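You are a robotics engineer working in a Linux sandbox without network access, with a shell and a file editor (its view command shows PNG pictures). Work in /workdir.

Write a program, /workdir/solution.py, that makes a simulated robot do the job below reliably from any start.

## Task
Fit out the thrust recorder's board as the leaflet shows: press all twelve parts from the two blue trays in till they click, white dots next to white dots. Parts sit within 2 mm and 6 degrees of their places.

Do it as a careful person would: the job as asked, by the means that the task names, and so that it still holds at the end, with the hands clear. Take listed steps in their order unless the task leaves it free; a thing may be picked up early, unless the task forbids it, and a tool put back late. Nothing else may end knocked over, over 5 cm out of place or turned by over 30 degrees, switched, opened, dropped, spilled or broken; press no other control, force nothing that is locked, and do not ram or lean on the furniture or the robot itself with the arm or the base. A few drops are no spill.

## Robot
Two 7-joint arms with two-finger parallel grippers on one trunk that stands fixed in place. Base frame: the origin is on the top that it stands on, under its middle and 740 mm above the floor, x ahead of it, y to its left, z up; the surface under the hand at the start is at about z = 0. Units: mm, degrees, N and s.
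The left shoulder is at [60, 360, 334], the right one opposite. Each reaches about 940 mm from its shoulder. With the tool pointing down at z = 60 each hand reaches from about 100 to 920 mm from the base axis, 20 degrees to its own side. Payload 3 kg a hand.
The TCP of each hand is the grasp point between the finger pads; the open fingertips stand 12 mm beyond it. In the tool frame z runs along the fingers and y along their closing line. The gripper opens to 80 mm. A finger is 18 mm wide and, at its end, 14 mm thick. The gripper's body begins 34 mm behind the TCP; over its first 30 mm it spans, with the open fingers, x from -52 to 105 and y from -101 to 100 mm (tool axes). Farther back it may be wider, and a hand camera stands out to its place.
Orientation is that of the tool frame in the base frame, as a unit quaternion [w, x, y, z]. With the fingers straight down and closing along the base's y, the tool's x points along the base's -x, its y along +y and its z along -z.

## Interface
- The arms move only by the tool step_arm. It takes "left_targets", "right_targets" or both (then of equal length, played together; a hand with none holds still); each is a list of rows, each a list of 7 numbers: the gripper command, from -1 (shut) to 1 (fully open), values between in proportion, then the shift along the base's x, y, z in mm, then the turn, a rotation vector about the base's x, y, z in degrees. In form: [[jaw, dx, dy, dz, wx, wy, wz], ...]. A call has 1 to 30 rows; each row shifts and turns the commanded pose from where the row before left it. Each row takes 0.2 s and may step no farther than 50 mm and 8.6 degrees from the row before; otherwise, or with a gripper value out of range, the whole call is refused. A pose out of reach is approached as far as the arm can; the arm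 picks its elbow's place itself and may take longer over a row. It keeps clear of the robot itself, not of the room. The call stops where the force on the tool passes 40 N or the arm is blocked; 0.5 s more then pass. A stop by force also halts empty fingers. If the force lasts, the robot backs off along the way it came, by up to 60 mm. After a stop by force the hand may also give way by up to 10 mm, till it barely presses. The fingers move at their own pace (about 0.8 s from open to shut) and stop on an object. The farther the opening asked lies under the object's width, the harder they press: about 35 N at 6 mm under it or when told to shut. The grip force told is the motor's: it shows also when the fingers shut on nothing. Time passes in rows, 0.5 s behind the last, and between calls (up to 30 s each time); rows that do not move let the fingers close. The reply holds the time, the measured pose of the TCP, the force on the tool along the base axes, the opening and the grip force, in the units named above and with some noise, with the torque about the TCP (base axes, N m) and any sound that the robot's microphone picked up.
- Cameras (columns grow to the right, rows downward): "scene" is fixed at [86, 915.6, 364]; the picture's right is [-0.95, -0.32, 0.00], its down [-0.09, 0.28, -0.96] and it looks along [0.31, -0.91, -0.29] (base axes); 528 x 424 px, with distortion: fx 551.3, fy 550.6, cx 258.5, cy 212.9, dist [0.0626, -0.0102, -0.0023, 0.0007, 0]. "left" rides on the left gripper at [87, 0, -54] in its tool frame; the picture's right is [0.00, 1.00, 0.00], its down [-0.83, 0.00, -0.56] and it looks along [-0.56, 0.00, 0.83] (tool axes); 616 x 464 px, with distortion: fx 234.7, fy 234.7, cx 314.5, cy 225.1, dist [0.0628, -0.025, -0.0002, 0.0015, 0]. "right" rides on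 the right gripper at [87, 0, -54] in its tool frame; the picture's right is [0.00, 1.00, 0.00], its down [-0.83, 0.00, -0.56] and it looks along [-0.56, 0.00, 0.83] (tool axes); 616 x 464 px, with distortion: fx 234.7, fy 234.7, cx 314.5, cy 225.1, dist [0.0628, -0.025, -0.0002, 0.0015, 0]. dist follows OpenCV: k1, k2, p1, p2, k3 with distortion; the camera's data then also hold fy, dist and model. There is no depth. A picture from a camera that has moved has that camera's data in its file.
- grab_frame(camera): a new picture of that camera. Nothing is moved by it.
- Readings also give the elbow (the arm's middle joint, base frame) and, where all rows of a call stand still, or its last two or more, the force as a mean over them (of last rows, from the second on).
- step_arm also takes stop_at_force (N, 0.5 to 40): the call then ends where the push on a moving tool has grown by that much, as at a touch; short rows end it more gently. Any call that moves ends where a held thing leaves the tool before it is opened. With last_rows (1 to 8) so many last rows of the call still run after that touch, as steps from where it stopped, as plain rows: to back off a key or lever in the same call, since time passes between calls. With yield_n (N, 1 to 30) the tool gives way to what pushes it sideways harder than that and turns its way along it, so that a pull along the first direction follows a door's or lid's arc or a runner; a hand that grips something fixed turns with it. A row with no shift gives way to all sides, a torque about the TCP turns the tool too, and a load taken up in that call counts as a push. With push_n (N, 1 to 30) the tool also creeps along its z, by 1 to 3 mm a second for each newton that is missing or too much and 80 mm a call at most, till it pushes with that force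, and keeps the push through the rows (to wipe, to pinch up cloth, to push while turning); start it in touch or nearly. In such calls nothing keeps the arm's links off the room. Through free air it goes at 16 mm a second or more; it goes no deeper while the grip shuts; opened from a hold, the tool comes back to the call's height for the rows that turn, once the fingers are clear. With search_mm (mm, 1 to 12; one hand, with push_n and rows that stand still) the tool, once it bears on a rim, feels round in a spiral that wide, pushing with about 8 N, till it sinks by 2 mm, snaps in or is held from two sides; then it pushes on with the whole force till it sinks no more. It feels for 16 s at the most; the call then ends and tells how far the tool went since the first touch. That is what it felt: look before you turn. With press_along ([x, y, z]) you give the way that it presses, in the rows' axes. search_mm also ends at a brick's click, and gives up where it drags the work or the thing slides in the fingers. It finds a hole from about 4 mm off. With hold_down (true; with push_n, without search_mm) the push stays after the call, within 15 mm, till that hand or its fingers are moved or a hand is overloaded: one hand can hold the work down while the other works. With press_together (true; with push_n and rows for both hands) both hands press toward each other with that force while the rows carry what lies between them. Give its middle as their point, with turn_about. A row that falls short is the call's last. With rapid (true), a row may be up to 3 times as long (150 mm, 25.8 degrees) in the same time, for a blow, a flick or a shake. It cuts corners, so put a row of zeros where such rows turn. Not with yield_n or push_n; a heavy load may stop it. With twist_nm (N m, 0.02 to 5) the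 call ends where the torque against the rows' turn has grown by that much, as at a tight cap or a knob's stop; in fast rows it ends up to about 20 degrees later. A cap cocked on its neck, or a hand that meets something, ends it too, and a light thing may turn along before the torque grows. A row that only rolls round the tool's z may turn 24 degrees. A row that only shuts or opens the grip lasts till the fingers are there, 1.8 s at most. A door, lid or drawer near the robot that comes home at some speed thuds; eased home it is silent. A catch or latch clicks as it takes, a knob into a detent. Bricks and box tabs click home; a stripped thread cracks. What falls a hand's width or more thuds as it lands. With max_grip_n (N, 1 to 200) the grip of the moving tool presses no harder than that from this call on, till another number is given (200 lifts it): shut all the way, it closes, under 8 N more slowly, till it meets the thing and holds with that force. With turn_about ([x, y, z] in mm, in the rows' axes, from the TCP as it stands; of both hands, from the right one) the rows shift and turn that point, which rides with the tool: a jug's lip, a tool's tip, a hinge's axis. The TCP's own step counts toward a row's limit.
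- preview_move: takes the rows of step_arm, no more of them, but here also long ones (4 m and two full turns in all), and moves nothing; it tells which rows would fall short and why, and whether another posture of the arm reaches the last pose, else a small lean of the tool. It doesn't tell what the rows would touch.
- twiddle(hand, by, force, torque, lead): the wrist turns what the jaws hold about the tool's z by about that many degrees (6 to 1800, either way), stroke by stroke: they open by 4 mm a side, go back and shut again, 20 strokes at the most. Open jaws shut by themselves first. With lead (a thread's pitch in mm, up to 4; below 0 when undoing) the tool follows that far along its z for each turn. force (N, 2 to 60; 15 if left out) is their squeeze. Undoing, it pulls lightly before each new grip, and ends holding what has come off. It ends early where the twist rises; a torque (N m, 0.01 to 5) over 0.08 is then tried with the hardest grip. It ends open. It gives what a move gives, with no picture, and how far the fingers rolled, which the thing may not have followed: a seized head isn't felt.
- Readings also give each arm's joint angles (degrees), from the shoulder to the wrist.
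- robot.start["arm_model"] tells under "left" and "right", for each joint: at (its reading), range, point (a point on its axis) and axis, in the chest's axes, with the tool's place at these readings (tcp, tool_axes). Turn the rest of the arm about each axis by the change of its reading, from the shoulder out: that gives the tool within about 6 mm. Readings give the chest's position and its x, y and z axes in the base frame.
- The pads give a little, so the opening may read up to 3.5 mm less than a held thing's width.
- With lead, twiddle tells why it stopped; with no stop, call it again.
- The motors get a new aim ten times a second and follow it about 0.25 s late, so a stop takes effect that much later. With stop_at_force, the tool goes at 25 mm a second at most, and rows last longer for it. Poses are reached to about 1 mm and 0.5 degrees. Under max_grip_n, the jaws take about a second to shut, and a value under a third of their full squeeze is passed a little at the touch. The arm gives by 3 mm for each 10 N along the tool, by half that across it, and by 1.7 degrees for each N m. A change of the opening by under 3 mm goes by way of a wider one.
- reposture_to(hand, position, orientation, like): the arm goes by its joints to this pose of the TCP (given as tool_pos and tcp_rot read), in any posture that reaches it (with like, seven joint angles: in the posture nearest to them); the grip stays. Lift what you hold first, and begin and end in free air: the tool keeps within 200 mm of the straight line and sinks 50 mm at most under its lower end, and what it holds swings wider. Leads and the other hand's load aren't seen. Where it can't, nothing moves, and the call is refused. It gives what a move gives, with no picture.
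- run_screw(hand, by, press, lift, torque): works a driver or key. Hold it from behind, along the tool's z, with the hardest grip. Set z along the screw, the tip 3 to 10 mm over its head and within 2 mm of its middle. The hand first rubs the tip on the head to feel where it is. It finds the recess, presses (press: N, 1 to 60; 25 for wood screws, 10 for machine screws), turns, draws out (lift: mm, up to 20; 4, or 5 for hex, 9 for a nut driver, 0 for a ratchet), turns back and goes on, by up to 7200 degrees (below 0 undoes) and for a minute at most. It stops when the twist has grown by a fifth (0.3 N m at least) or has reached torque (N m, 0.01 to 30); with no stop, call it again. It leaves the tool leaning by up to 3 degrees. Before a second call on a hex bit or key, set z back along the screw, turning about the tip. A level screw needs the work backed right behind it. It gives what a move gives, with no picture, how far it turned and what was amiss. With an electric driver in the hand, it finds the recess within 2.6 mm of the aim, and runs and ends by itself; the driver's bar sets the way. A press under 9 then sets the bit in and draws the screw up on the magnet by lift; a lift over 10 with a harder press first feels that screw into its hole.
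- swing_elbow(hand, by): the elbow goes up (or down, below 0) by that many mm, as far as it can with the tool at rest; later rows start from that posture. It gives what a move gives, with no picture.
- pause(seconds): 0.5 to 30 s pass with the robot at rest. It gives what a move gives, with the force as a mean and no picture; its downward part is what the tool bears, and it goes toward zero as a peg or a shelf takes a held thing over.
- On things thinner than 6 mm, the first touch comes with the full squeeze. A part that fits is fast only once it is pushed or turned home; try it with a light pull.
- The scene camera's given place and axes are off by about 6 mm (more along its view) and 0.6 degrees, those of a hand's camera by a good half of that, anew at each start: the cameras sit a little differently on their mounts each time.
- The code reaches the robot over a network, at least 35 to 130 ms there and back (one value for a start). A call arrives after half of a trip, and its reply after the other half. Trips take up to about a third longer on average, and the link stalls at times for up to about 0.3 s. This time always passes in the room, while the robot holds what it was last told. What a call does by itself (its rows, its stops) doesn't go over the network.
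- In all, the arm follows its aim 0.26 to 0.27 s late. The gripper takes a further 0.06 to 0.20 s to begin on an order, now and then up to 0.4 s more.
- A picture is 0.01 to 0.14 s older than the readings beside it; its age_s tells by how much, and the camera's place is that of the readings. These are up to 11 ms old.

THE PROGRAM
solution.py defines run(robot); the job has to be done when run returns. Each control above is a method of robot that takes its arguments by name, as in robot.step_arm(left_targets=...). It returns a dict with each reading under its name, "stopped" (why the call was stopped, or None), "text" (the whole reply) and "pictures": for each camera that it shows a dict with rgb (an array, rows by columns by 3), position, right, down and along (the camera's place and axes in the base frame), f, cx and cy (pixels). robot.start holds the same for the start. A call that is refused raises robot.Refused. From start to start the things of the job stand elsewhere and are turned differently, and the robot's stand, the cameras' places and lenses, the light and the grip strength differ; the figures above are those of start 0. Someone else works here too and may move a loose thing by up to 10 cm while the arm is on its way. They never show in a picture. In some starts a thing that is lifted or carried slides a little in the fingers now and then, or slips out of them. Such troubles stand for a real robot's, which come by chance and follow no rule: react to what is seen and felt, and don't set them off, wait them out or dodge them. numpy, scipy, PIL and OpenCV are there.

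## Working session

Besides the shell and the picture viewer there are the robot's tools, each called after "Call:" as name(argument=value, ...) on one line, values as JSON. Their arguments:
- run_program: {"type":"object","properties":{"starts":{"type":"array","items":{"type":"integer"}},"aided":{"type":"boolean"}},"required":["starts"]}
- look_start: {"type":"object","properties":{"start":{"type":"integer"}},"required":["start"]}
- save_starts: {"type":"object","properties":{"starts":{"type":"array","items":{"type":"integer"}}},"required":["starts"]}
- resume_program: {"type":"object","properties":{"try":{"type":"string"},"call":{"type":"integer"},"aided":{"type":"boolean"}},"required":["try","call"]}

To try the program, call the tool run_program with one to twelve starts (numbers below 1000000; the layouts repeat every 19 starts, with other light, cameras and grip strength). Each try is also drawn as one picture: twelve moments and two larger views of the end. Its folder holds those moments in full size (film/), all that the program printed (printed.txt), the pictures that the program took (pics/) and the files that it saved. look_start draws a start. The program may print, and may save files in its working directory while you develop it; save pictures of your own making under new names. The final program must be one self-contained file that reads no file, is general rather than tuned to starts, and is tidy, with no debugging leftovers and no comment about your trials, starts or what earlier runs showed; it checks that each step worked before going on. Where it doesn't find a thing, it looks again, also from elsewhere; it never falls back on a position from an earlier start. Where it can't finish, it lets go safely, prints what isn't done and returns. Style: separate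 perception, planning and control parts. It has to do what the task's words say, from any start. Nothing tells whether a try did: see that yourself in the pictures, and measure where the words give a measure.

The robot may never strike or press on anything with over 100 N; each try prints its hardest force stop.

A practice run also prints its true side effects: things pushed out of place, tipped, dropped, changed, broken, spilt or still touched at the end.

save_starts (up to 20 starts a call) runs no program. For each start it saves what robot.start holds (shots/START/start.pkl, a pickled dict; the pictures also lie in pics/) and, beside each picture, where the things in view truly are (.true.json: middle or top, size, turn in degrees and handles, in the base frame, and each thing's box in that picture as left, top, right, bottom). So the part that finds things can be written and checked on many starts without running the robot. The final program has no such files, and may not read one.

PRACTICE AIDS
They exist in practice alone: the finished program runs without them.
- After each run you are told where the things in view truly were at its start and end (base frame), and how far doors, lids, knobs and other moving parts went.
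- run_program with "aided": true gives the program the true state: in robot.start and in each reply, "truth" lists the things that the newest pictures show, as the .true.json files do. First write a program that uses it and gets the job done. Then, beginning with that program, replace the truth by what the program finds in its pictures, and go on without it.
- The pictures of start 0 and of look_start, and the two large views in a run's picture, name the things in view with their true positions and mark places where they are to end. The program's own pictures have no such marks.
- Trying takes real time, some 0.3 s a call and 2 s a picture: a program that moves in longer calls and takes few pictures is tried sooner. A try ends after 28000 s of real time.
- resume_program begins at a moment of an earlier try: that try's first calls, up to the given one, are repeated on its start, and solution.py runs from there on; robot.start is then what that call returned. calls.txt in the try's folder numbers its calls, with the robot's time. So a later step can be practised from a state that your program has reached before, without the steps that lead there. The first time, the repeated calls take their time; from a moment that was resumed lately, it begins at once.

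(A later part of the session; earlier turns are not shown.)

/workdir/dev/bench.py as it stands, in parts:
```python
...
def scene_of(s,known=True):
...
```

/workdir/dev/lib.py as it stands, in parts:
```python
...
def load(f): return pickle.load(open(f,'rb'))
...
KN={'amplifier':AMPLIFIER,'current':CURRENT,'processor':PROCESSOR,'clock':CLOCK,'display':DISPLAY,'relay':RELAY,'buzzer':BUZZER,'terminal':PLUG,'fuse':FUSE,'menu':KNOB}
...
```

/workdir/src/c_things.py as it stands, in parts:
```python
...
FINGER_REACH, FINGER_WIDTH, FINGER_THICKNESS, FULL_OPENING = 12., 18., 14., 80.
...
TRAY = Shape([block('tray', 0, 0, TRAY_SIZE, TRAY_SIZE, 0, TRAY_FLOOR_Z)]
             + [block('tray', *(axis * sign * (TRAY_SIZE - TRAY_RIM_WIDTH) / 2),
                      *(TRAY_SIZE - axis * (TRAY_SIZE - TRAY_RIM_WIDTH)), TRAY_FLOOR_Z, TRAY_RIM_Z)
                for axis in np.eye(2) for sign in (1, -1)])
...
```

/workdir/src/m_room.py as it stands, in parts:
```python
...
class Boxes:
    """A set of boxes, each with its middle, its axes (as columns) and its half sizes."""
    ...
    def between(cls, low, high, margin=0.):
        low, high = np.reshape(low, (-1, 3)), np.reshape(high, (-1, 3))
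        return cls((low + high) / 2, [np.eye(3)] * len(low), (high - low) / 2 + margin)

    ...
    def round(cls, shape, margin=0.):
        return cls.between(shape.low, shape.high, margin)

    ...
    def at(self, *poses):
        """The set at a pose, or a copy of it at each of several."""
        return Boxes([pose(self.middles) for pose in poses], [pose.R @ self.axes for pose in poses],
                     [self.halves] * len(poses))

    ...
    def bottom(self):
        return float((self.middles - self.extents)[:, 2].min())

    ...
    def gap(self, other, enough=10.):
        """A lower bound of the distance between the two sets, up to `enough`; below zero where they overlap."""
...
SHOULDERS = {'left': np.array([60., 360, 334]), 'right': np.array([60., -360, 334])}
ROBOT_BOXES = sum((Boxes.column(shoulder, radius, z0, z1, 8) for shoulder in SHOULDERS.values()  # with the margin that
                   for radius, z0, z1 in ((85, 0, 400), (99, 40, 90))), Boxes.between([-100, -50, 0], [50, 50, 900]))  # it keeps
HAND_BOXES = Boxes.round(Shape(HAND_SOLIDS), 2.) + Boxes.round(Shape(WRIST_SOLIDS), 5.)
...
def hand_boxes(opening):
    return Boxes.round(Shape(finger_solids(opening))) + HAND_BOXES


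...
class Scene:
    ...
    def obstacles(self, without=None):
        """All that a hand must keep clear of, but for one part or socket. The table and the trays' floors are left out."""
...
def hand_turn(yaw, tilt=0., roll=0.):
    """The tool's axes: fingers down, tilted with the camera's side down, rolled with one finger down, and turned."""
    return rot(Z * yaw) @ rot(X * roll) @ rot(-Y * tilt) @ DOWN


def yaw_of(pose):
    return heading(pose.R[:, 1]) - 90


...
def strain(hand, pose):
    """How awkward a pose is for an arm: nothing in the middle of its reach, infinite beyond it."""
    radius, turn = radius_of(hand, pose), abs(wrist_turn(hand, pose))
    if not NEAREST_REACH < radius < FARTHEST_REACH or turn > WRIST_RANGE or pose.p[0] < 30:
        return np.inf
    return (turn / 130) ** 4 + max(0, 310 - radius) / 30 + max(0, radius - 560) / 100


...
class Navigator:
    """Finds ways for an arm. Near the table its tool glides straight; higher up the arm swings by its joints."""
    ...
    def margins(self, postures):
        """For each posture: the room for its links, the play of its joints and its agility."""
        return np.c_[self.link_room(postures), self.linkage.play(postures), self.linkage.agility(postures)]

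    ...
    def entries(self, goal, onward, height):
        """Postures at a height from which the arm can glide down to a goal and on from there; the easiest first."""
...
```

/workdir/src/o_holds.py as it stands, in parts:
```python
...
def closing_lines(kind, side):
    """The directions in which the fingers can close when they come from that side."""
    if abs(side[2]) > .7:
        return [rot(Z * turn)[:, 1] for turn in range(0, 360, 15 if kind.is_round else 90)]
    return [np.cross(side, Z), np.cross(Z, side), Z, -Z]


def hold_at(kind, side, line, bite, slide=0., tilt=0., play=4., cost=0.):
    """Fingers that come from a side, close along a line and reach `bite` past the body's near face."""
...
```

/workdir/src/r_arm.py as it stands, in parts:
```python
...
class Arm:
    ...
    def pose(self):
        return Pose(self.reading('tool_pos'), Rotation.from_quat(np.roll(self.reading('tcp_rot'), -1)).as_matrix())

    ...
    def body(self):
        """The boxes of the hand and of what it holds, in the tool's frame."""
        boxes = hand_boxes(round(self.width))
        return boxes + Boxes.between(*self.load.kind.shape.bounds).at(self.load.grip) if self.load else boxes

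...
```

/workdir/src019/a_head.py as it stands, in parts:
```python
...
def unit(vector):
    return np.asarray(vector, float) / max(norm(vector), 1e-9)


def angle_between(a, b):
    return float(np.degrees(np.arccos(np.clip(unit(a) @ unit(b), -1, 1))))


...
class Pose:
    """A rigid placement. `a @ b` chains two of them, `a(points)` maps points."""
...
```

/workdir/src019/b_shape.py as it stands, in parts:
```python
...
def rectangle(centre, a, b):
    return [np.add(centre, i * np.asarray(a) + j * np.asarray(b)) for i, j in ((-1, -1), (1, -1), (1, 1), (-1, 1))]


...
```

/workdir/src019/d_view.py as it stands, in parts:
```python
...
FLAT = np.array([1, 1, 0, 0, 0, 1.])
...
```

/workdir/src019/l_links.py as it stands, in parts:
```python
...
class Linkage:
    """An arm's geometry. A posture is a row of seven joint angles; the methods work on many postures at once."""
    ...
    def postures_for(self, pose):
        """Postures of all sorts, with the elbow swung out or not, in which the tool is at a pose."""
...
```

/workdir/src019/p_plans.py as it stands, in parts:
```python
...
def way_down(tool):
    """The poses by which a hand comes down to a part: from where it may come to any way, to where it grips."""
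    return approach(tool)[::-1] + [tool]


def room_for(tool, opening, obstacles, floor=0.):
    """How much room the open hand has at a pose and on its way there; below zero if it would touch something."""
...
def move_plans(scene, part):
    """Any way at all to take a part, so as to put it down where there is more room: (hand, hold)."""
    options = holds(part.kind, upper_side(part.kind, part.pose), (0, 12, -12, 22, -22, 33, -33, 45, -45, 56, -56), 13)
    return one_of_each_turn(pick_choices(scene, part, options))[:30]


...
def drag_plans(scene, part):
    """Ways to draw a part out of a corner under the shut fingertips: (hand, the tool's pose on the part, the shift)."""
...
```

View /workdir/dev/v.png

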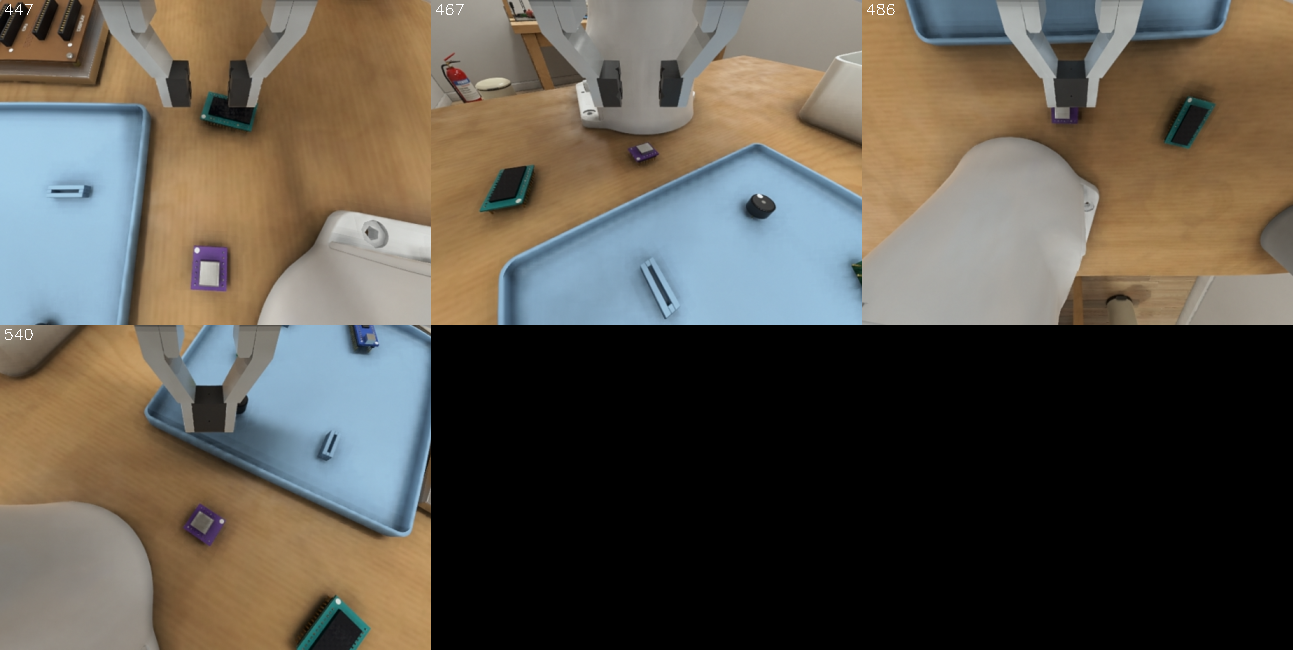

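```bash
cd /workdir/dev; export OMP_NUM_THREADS=1; cat > t_9.py <<'EOF'
from bench import *
n=int(sys.argv[1]); K=KN[sys.argv[2]]
sc,T=scene_of(n); st=load(f'/workdir/shots/{n}/start.pkl'); chest=Pose(st['chest position'],np.transpose(st['chest axes']))
L={h:Linkage(st['arm_model'][h],chest) for h in SHOULDERS}
part=[p for p in sc.parts if p.kind is K][0]
def why(h,tool):
    nav=Navigator(h,L[h],HAND_BOXES,sc.obstacles(),sc.bulky); w=way_down(tool); q=L[h].postures_for(tool)
    if not len(q): return 'no posture'
    m=nav.margins(q); return '%d postures, best margins %s entries %d'%(len(q),m[m[:,0].argmax()],len(nav.entries(w[0],w[1:],110.)))
print('MOVE')
for h,hold in move_plans(sc,part):
    tool=part.pose@hold.tool; print(h,tool.p,'y%.0f t%.0f'%(yaw_of(tool),angle_between(-tool.R[:,2],Z)),'c%.1f'%hold.cost,why(h,tool))
print('holds')
obs=sc.obstacles(part)
for tilt in (-22,-33,-45,-56):
  for line in closing_lines(K,Z):
    hold=hold_at(K,Z,line,3.4+min(abs(tilt)/12,3),0,tilt,3); tool=part.pose@hold.tool; b=hand_boxes(hold.opening).at(tool)
    print(tilt,'y%.0f'%yaw_of(tool),'bottom %.1f robot %.1f small %.1f all %.1f'%(b.bottom(),b.gap(ROBOT_BOXES,30),b.gap(sc.small,30),room_for(tool,hold.opening,obs)),[round(strain(h,tool),1) for h in SHOULDERS],why('right',tool) if b.gap(ROBOT_BOXES)>0 else '')
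print('DRAG')
for h,tool,sh in drag_plans(sc,part)[:60:4]: print(h,tool.p,'y%.0f t%.0f'%(yaw_of(tool),angle_between(-tool.R[:,2],Z)),sh,why(h,tool))
EOF
python3 t_9.py 9 clock
```

```text
MOVE
holds
-22 y87 bottom 3.9 robot -64.8 small 13.1 all -64.8 [inf, 1.9] 
-22 y-183 bottom 3.9 robot -85.1 small 30.0 all -85.1 [inf, 1.1] 
-22 y-93 bottom 3.9 robot -49.6 small 15.6 all -49.6 [inf, 1.7] 
-22 y-3 bottom 3.9 robot -39.0 small 25.1 all -39.0 [inf, 2.2] 
-33 y87 bottom 3.0 robot -66.5 small 13.0 all -66.5 [inf, 2.2] 
-33 y-183 bottom 3.0 robot -86.9 small 30.0 all -86.9 [inf, 1.1] 
-33 y-93 bottom 3.0 robot -40.9 small 15.1 all -40.9 [inf, 1.4] 
-33 y-3 bottom 3.0 robot -34.5 small 17.1 all -34.5 [inf, 2.3] 
-45 y87 bottom 2.7 robot -62.5 small 9.6 all -62.5 [inf, inf] 
-45 y-183 bottom 2.7 robot -87.2 small 30.0 all -87.2 [inf, 1.1] 
-45 y-93 bottom 2.7 robot -31.2 small 9.6 all -31.2 [inf, 1.4] 
-45 y-3 bottom 2.7 robot -20.8 small 9.3 all -20.8 [2.0, 2.3] 
-56 y87 bottom -5.0 robot -71.1 small 1.4 all -1.0 [inf, inf] 
-56 y-183 bottom -5.0 robot -90.1 small 30.0 all -1.0 [inf, 1.2] 
-56 y-93 bottom -5.0 robot -24.3 small 1.4 all -1.0 [inf, 1.4] 
-56 y-3 bottom -5.0 robot -0.3 small 1.4 all -1.0 [1.2, 2.4] 
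DRAG
```

```bash
cd /workdir; for r in runs/01[5-9]_*; do [ -f $r/log.txt ] && awk -v s=${r:5} '/recognise [23]v/{if(d){print s,"   after:",$4,$5,$6,$7,$8; d=0} else last=$0} / drag /{gsub(/  */," ",last); split(last,a," "); print s,"before:",a[4],a[5],a[6],a[7],a[8]; print s,$0; d=1}' $r/log.txt; done | sed 's/  */ /g'; cd dev; cat >> t_9.py <<'EOF'
print('SEARCH')
part=[p for p in sc.parts if p.kind is K][0]; obs=sc.obstacles(part)
top=part.pose(K.shape.corners)[:,2].max(); mid=np.r_[part.pose(K.body.mean(0))[:2],top]; out=unit((mid-SHOULDERS['left'])*FLAT[:3]); R=[]
floor=Boxes.between(TRAY.low[:1],TRAY.high[:1]).at(*sc.trays)
for yaw,tilt,roll,ahead in itertools.product(range(-180,180,15),(-66,-60,-57,-54,-50,20,25,30,35),(0,12,-12,25,-25),(0,4,8)):
    turn=hand_turn(yaw,tilt,roll); tips=rectangle(FINGER_REACH*Z,FINGER_WIDTH/2*X,FINGER_THICKNESS*Y)@turn.T
    tool=Pose(mid+ahead*out-tips[tips[:,2]<tips[:,2].min()+1].mean(0),turn); b=hand_boxes(0).at(tool)
    r=[b.gap(ROBOT_BOXES),b.gap(sc.small+floor),b.bottom(),b.gap(obs)]
    if min(r[1:3])>-1 and r[0]>-6: R.append((min(r),yaw,tilt,roll,ahead,np.round(r,1),tool))
for r in sorted(R,key=first,reverse=True)[:22]: print(*r[1:6],[round(strain(h,r[6]),1) for h in SHOULDERS],why('right',r[6])[-32:],'|',why('left',r[6])[-32:])
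EOF
python3 t_9.py 9 clock | sed -n '/SEARCH/,$p'
```

```text
015_start1 before: terminal plug [271.5 44.9 6.
015_start1 350 drag left [277.9 114. 29.4] y-90 t0 [27.05 7.25 0. ]
015_start1 after: processor [280.6 113.8 10.5] y-103
015_start1 before: terminal plug [271.5 44.9 6.
015_start1 369 drag left [280.6 113.8 29.3] y-90 t0 [27.05 7.25 0. ]
015_start1 after: processor [288.5 114.6 11. ]
015_start1 before: buzzer [462.2 285. 10.6] y-165
015_start1 616 drag left [461.5 287.5 30. ] y-60 t0 [-24.25 -14. 0. ]
015_start1 after: buzzer [451.5 273.5 12. ]
015_start1 before: buzzer [451.5 274.3 11. ]
015_start1 747 drag left [450.8 276.8 30.2] y-60 t0 [-27.05 -7.25 0. ]
015_start1 after: buzzer [436.5 275.2 11.1] y16
015_start2 before: clock module [303.9 402.9 6.9]
015_start2 428 drag left [305. 401.1 27.6] y-60 t45 [27.05 7.25 0. ]
015_start2 after: clock module [329.8 410.1 6.4]
015_start3 before: knob [ 266.2 -393.8 11.5]
015_start3 232 drag right [ 265.7 -438.1 32.2] y-30 t25 [ 24.25 -14. 0. ]
015_start3 after: fuse [ 271.2 -442.2 2.9]
015_start3 before: knob [ 266.2 -393.8 11.5]
015_start3 253 drag right [ 270.4 -443.7 20.1] y0 t25 [ 19.8 -19.8 0. ]
015_start3 after: fuse [ 290.2 -461.8 2.2]
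015_start7 before: clock module [278.2 279.2 10.7]
015_start7 436 drag right [278.2 279.2 28.9] y-240 t0 [ 24.25 -14. 0. ]
015_start7 after: clock module [298.8 267.8 10.7]
015_start8 before: terminal plug [ 182.2 -240.5
015_start8 212 drag left [ 219.5 -227.1 21.2] y-180 t0 [27.05 -7.25 0. ]
015_start8 after: fuse [ 250.5 -233.5 6.7]
017_start39 before: terminal plug [271.6 44.8 5.8]
017_start39 369 drag left [278.3 113.8 29.1] y-90 t0 [27.05 7.25 0. ]
017_start39 after: processor [285.3 115.5 10.9] y-103
017_start39 before: buzzer [462.6 285.8 11.4] y-166
017_start39 530 drag left [461.9 288.3 29.8] y-60 t0 [-24.25 -14. 0. ]
017_start39 after: knob [ 274.9 -305. 11.3]
017_start39 before: buzzer [452.4 276.5 10.9] y13
017_start39 583 drag left [451.8 279. 29.8] y-60 t0 [-27.05 -7.25 0. ]
017_start39 after: knob [ 274.4 -305. 10.6]
017_start40 before: fuse [ 349.4 -178. 6.8]
017_start40 227 drag right [ 351.2 -176. 21.3] y-270 t0 [ -7.25 -27.05 0. ]
017_start40 after: fuse [ 340.5 -206.2 6.8]
017_start46 before: terminal plug [ 180.5 -240.8
017_start46 216 drag left [ 223.4 -227.3 22.7] y-90 t0 [28. 0. 0.]
017_start46 after: fuse [ 249. -226.9 6.4]
019_start58 before: terminal plug [271.5 45.2 6.1]
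019_start58 530 drag right [278. 114.1 29.1] y-258 t0 [27.05 7.25 0. ]
019_start58 after: processor [292.4 118.3 10.6] y-102
019_start58 before: buzzer [462.8 286.2 10.8] y-166
019_start58 792 drag left [462.2 288.7 29.8] y-40 t0 [-24.25 -14. 0. ]
019_start58 after: knob [ 274.8 -305. 11.3]
019_start58 before: buzzer [451.6 276.6 10.8] y14
019_start58 882 drag left [451. 279.1 29.8] y-72 t0 [-27.05 -7.25 0. ]
019_start58 after: knob [ 274.5 -304.7 11.2]
019_start60 before: knob [ 263.8 -423.5 12.6]
019_start60 313 drag right [ 270.6 -471.6 20.1] y33 t25 [ 19.8 -19.8 0. ]
019_start60 after: fuse [ 278.6 -474.9 2.4]
019_start62 before: current module [ 177.7 -340.4
019_start62 637 drag right [ 182.3 -336.6 26.7] y39 t60 [19.8 19.8 0. ]
019_start62 after: current module [ 186.5 -333.
019_start64 before: clock module [278.4 279.6 11.2]
019_start64 402 drag right [278.4 279.6 29. ] y-230 t0 [ 24.25 -14. 0. ]
019_start64 after: clock module [295.2 268.9 11.
019_start65 before: terminal plug [ 180.6 -240.8
019_start65 287 drag left [ 223.7 -229. 21.2] y-170 t0 [27.05 -7.25 0. ]
019_start65 after: fuse [ 247.6 -233.2 6.8]
019_start65 before: terminal plug [ 180.5 -240.8
019_start65 780 drag left [ 182.9 -241.8 23.8] y-136 t0 [-7.25 27.05 0. ]
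019_start65 after: terminal plug [175.7 -58. 6.3]
019_start66 before: clock module [156.2 301.2 6.8]
019_start66 485 drag right [165.1 295.8 26.6] y-1 t60 [ 14. -24.25 0. ]
019_start66 after: clock module [133.4 273.2 8.2]
SEARCH
-75 -54 -12 8 [3.7 4.  6.1 3.7] [1.3, 2.2] ns [72.87 42.7   0.17] entries 3 | ns [68.62 13.06  0.33] entries 3
-15 -54 0 8 [3.2 3.2 7.2 3.2] [0.9, 2.5] ns [76.12 41.58  0.32] entries 3 | ns [77.51 11.15  0.27] entries 3
-15 -54 12 8 [5.1 2.1 6.1 5.1] [0.8, 2.3] ns [75.66 42.44  0.33] entries 3 | ns [80.31 12.61  0.29] entries 3
-75 -57 0 4 [2.  3.6 3.6 2. ] [1.3, 2.2] ns [66.51 12.38  0.26] entries 3 | ns [72.91 15.01  0.37] entries 3
-75 -57 -12 4 [2.3 1.7 2.6 2.2] [1.2, 2.2] ns [75.53 21.94  0.2 ] entries 3 | ns [76.07 14.82  0.36] entries 3
-75 -57 -12 8 [4.5 1.7 2.6 2.9] [1.1, 2.2] ns [78.25 38.75  0.19] entries 3 | ns [79.71 15.38  0.36] entries 3
-75 -54 0 8 [1.6 2.  7.2 1.6] [1.4, 2.2] ns [68.72  3.16  0.28] entries 3 | ns [64.66 13.22  0.35] entries 3
-15 -54 12 4 [1.4 2.1 6.1 1.4] [1.0, 2.3] ns [75.44 42.33  0.33] entries 3 | ns [76.41 11.04  0.26] entries 3
-15 -54 -12 8 [1.4 2.1 6.1 1.4] [1.0, 2.6] ns [79.05 40.45  0.3 ] entries 3 | ns [75.64 11.31  0.29] entries 3
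-60 -54 -12 0 [0.9 2.  6.1 0.9] [1.2, inf] ns [72.19  2.15  0.17] entries 3 | ns [70.51 13.12  0.33] entries 3
-75 -54 -12 4 [0.8 4.  6.1 0.8] [1.4, 2.2] ns [69.66 42.14  0.18] entries 3 | ns [64.86 12.47  0.32] entries 3
-75 -57 0 8 [5.9 0.4 3.6 0.4] [1.2, 2.2] ns [70.5  12.6   0.26] entries 3 | ns [76.56 15.59  0.38] entries 3
0 -54 0 8 [0.3 3.2 7.2 0.3] [1.2, 2.4] ns [77.17 35.9   0.26] entries 3 | ns [68.53  9.5   0.26] entries 3
-180 30 -25 8 [0.2 0.3 2.7 0.2] [inf, 0.7] ns [69.56 16.45  0.39] entries 3 | no posture
-75 -57 -12 0 [0.1 1.5 2.6 0.1] [1.3, 2.2] ns [72.18 22.6   0.2 ] entries 3 | ns [72.43 14.27  0.35] entries 3
-75 -50 -12 8 [ 0.1  7.  10.9  0.1] [1.5, 2.2] ns [66.62 39.92  0.14] entries 3 | ns [52.16  9.48  0.26] entries 3
-75 -60 0 0 [2.4 4.8 0.  2.4] [1.3, 2.2] ns [71.38 20.74  0.26] entries 3 | ns [77.27 15.76  0.36] entries 3
-75 -60 0 4 [6.1 1.7 0.  1.7] [1.1, 2.2] ns [74.62 21.12  0.26] entries 3 | ns [80.68 16.28  0.36] entries 3
-15 -57 0 0 [ 2.3 -0.4  3.6  1.2] [1.0, 2.5] ns [68.49 39.86  0.31] entries 3 | ns [81.1  12.11  0.29] entries 3
-15 -57 0 4 [ 6.3 -0.4  3.6  4.1] [0.8, 2.5] ns [68.72 39.96  0.31] entries 3 | ns [84.64 12.97  0.3 ] entries 3
-15 -57 0 8 [10.  -0.4  3.6  7. ] [0.7, 2.5] ns [68.94 40.06  0.31] entries 3 | ns [87.83 13.75  0.31] entries 3
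0 -57 0 4 [ 2.9 -0.4  3.6  2.9] [1.1, 2.4] ns [70.19 34.51  0.25] entries 3 | ns [75.11 10.53  0.34] entries 3
```

```bash
cd /workdir; ls; ls src dev; wc -l src/*.py; cat dev/mk.sh
```

```text
__pycache__
dev
pics
runs
shots
solution.py
src
src015
src017
src019
start0
dev:
a.log
b.log
ba0.py
ba1.py
base.py
bench.py
bfit.log
bfit.py
boardA.png
boardB.png
boardC.png
cal0.py
cal4.pkl
cals.pkl
cam.py
ch1.py
ch2.py
ch3.py
closefits.pkl
col.py
col2.py
colours.pkl
crops.py
dump
ed.py
grips0.pkl
held.py
held019.pkl
kin.py
leafL0.png
leafL1.png
leafL2.png
leafL3.png
leafR0.png
leafR1.png
lg.sh
lib.py
m1.txt
m2.txt
mfit.py
mfit2.log
mfit2.py
mfit3.py
mk.sh
mock.py
old.py
parts_fit.pkl
pics.py
rec.txt
replay.py
scenes.png
show.py
swf.npy
swf2.npy
swf4.npy
swings.pkl
t_9.py
t_a.py
t_b.py
t_b2.py
t_b3.py
t_b4.py
t_b5.py
t_b6.py
t_b7.py
t_b8.py
t_c.py
t_c2.py
t_cal.py
t_calls.py
t_dump.py
t_e.py
t_f.py
t_fit.py
t_g.py
t_grip.py
t_h.py
t_h2.py
t_ho.py
t_i.py
t_j.py
t_k.py
t_l.py
t_m.py
t_n.py
t_o.py
t_one.py
t_p.py
t_pl2.py
t_plan.py
t_q.py
t_r.py
t_rec.py
t_ref.py
t_ref2.py
t_ref3.py
t_ref4.py
t_s.py
t_s2.py
t_stop.py
t_sur.py
t_sv.py
t_u.py
t_v.py
t_x.py
t_z.py
tab.py
tab.txt
v.png
v1.png
v2.png
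x_1.py
x_2.py
x_common.py
x_data.py
x_rep.py
z_log.py

src:
a_head.py
b_shape.py
c_things.py
d_view.py
e_board.py
f_parts.py
g_survey.py
l_links.py
m_room.py
n_sight.py
o_holds.py
p_plans.py
r_arm.py
s_scout.py
t_job.py
    92 src/a_head.py
    86 src/b_shape.py
   171 src/c_things.py
   221 src/d_view.py
   157 src/e_board.py
   238 src/f_parts.py
   138 src/g_survey.py
    77 src/l_links.py
   372 src/m_room.py
    78 src/n_sight.py
   122 src/o_holds.py
   152 src/p_plans.py
   290 src/r_arm.py
   203 src/s_scout.py
   292 src/t_job.py
  2689 total
#!/bin/bash
# usage: mk.sh [extra files]  -> solution.py
cd /workdir; cat src/[a-y]_*.py "$@" > solution.py; python3 -m py_compile solution.py && wc -l solution.py
```

```bash
cd /workdir; cat src/p_plans.py
```

```text
# ======================================================================================================================
# Planning: what to do with a part. Each function gives its choices, the best first; the arm's reach is asked later.
# ======================================================================================================================

def approach(tool):
    """The poses by which a hand leaves a part that it has gripped: straight up, then back along its fingers."""
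    lifted = tool.shifted(16 * Z)
    return [lifted, lifted.shifted(26 * unit(Z - tool.R[:, 2]))]


def way_down(tool):
    """The poses by which a hand comes down to a part: from where it may come to any way, to where it grips."""
    return approach(tool)[::-1] + [tool]


def room_for(tool, opening, obstacles, floor=0.):
    """How much room the open hand has at a pose and on its way there; below zero if it would touch something."""
    body = hand_boxes(opening)
    if body.at(tool).bottom() < floor + .3:
        return -1.
    room = body.at(tool).gap(obstacles)
    return room if room < 0 else min([room] + [body.at(pose).gap(obstacles) for pose in approach(tool)])


def tightness(room):
    return np.inf if room < .4 else max(0., 3 - room) * .7


def pick_choices(scene, part, options):
    """Those of the holds that a hand can take on a part where it lies: (cost, hand, hold)."""
    obstacles, floor = scene.obstacles(part), lowest(part.kind, part.pose)
    choices, counts = [], collections.Counter()
    for hold in options:
        tool, turn = part.pose @ hold.tool, tuple(hold.tool.R.round(2).flat)
        strains = {hand: strain(hand, tool) for hand in SHOULDERS}
        if counts[turn] < 6 and min(strains.values()) < np.inf and tool.R[2, 2] < -.5:
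            cost = hold.cost + tightness(room_for(tool, hold.opening, obstacles, floor))
            counts[turn] += cost < np.inf
            choices += [(cost + strains[hand], hand, hold) for hand in SHOULDERS if cost + strains[hand] < np.inf]
    return sorted(choices, key=first)


def one_of_each_turn(choices):
    """The best choice for each hand and each way of turning it."""
    best = {}
    for choice in sorted(choices, key=first):
        best.setdefault((choice[1], *choice[2].tool.R.round(2).flat), choice)
    return [choice[1:] for choice in best.values()]


def seat_choices(scene, socket, hand, grip, opening, coming_from=None):
    """The poses of the part, in the board's frame, at which a hand with that grip can seat it: (cost, pose)."""
    obstacles = scene.obstacles(socket)
    choices = []
    for spin in socket.kind.spins():
        seat = socket.seat @ Pose(R=spin)
        tool = scene.board @ seat @ grip.inv()
        cost = strain(hand, tool)
        if cost < np.inf:
            swing = abs(wrist_turn(hand, tool) - wrist_turn(hand, coming_from or tool))
            choices.append((cost + swing / 150 + tightness(room_for(tool, opening, obstacles) + .5), seat))
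    return sorted((choice for choice in choices if choice[0] < np.inf), key=first)


def direct_plans(scene, part, socket, liked):
    """Ways for one hand to take an upright part and seat it: (hand, hold, the tool's pose at the socket)."""
    plans = []
    for cost, hand, hold in pick_choices(scene, part, holds(part.kind, Z, (0, 12, -12), 3))[:60]:
        for more, seat in seat_choices(scene, socket, hand, hold.tool.inv(), hold.letting_go)[:1]:
            plans.append((cost + more + .7 * (hand != liked), hand, hold, scene.board @ seat @ hold.tool))
    return one_of_each_turn(plans)[:12]


def handover_plans(scene, part, socket):
    """Ways to turn a part pins-down between the hands: (first hand, its hold, the other's hold, where they meet, seats)."""
    pairs = dict(handover_holds(part.kind, upper_side(part.kind, part.pose)))
    obstacles, plans = scene.obstacles(part), []
    for cost, hand, giver in pick_choices(scene, part, list(pairs)):
        taker, other = pairs[giver], other_hand(hand)
        seats = seat_choices(scene, socket, other, taker.tool.inv(), taker.letting_go)[:1]
        if not seats and not (part.kind.is_flat or part.kind.is_round or part.kind is RELAY):
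            continue
        meetings = (meeting for meeting in meeting_poses(hand, giver, taker) if all(
            abs(wrist_turn(name, meeting @ hold.tool)) < WRIST_RANGE
            and (hand_boxes(hold.opening) + HAND_BOXES.at(Pose([-20, 0, -80]))).at(meeting @ hold.tool).gap(obstacles) > 8
            for name, hold in ((hand, giver), (other, taker))))
        ends = [scene.board @ seat @ taker.tool for _, seat in seats]
        for rank, meeting in enumerate(itertools.islice(meetings, 0, 24, 3)):
            plans.append((cost + (seats[0][0] if seats else 4) + rank, hand, giver, taker, meeting, ends))
    return [plan[1:] for plan in sorted(plans, key=first)[:40]]


def move_plans(scene, part):
    """Any way at all to take a part, so as to put it down where there is more room: (hand, hold)."""
    options = holds(part.kind, upper_side(part.kind, part.pose), (0, 12, -12, 22, -22, 33, -33, 45, -45, 56, -56), 13)
    return one_of_each_turn(pick_choices(scene, part, options))[:30]


def resting_tools(scene, hand, tool, kind, grip, hold):
    """Poses of the tool at which a held part lies level at a roomy place, with the side up that the hand came from."""
    rest = least_turn(hold.side, Z) if hold.side[2] > -.7 else rot(X * 180)
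    obstacles, spots = scene.obstacles(), []
    for x, y in itertools.product(range(190, 470, 20), range(-330, 340, 20)):
        spot = np.array([x, y + scene.board.p[1] / 2, 0.])
        if (Boxes.column(spot, kind.radius + 24, 0, 50) + Boxes.column(spot, 115, 55, 130)).gap(obstacles, 1.) > 0:
            spots.append((sum(easiest_strain(name, spot) for name in SHOULDERS) + norm((spot - tool.p)[:2]) / 300, spot))
    for _, spot in sorted(spots, key=first)[:40:4]:
        choices = []
        for turn in range(0, 360, 45):
            lying = Pose(R=rot(Z * (heading(scene.board.R[:, 0]) + turn)) @ rest)
            lying = lying.shifted(spot - lying(kind.shape.middle) * FLAT[:3] + Z * (scene.floor_at(spot) - lowest(kind, lying)))
            goal = lying @ grip.inv()
            if room_for(goal, hold.letting_go + 6, obstacles, -5) > 3:
                choices.append((strain(hand, goal) + abs(wrist_turn(hand, goal)) / 100 + abs(wrap(turn)) / 200, goal))
        yield from (goal for cost, goal in sorted(choices, key=first)[:2] if cost < np.inf)


def drag_plans(scene, part):
    """Ways to draw a part out of a corner under the shut fingertips: (hand, the tool's pose on the part, the shift)."""
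    obstacles, own = scene.obstacles(part), part.boxes()
    top = part.pose(part.kind.shape.corners)[:, 2].max()
    middle = np.r_[part.pose(part.kind.body.mean(0))[:2], top]
    nearest = min(SHOULDERS.values(), key=lambda shoulder: norm(shoulder - middle))
    shifts = []
    for turn in range(0, 360, 15):
        shift = rot(Z * turn) @ X * 28
        rooms = [own.at(Pose(share * shift)).gap(obstacles, 20.) for share in (0, .3, .6, 1)]
        if min(rooms[1:]) > min(rooms[0], 1.) - .5:
            outward = unit((middle - nearest) * FLAT[:3]) @ shift * (norm((middle - nearest)[:2]) < 270)
            shifts.append((rooms[-1] + outward, shift))
    plans, yaws = [], heading(middle - nearest) + np.arange(0, 360, 30)
    for rank, (_, shift) in enumerate(sorted(shifts, key=first, reverse=True)[:3]):
        for yaw, tilt, roll, ahead in itertools.product(yaws, (0, 25, -25, -45, -54, -60), (0, 25, -25), (0, 6)):
            turn = hand_turn(yaw, tilt, roll)
            tips = rectangle(FINGER_REACH * Z, FINGER_WIDTH / 2 * X, FINGER_THICKNESS * Y) @ turn.T
            tool = Pose(middle + ahead * unit(shift) - tips[tips[:, 2] < tips[:, 2].min() + 1].mean(0), turn)
            strains = {hand: strain(hand, tool) for hand in SHOULDERS}
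            if min(strains.values()) < np.inf and min(room_for(pose, 0, obstacles) for pose in (tool, tool.shifted(shift))) > .2:
                plans += [(strains[hand] + rank / 2 + abs(tilt) / 15 + abs(roll) / 8 + ahead / 4, hand, tool, shift)
                          for hand in SHOULDERS if strains[hand] < np.inf]
    return [plan[1:] for plan in sorted(plans, key=first)[:120:2]]


def pushing_tools(scene, socket, hand, top):
    """Poses at which the shut fingertips rest on the middle of a socket's place, at that height above the table."""
    obstacles, choices = scene.obstacles(socket), []
    for turn in range(0, 360, 90):
        tool = scene.board @ Pose([*socket.seat.p[:2], top + FINGER_REACH], hand_turn(turn))
        choices.append((strain(hand, tool) + tightness(room_for(tool, 0, obstacles)) + turn % 180 / 30, tool))
    return [tool for cost, tool in sorted(choices, key=first) if cost < np.inf]
```

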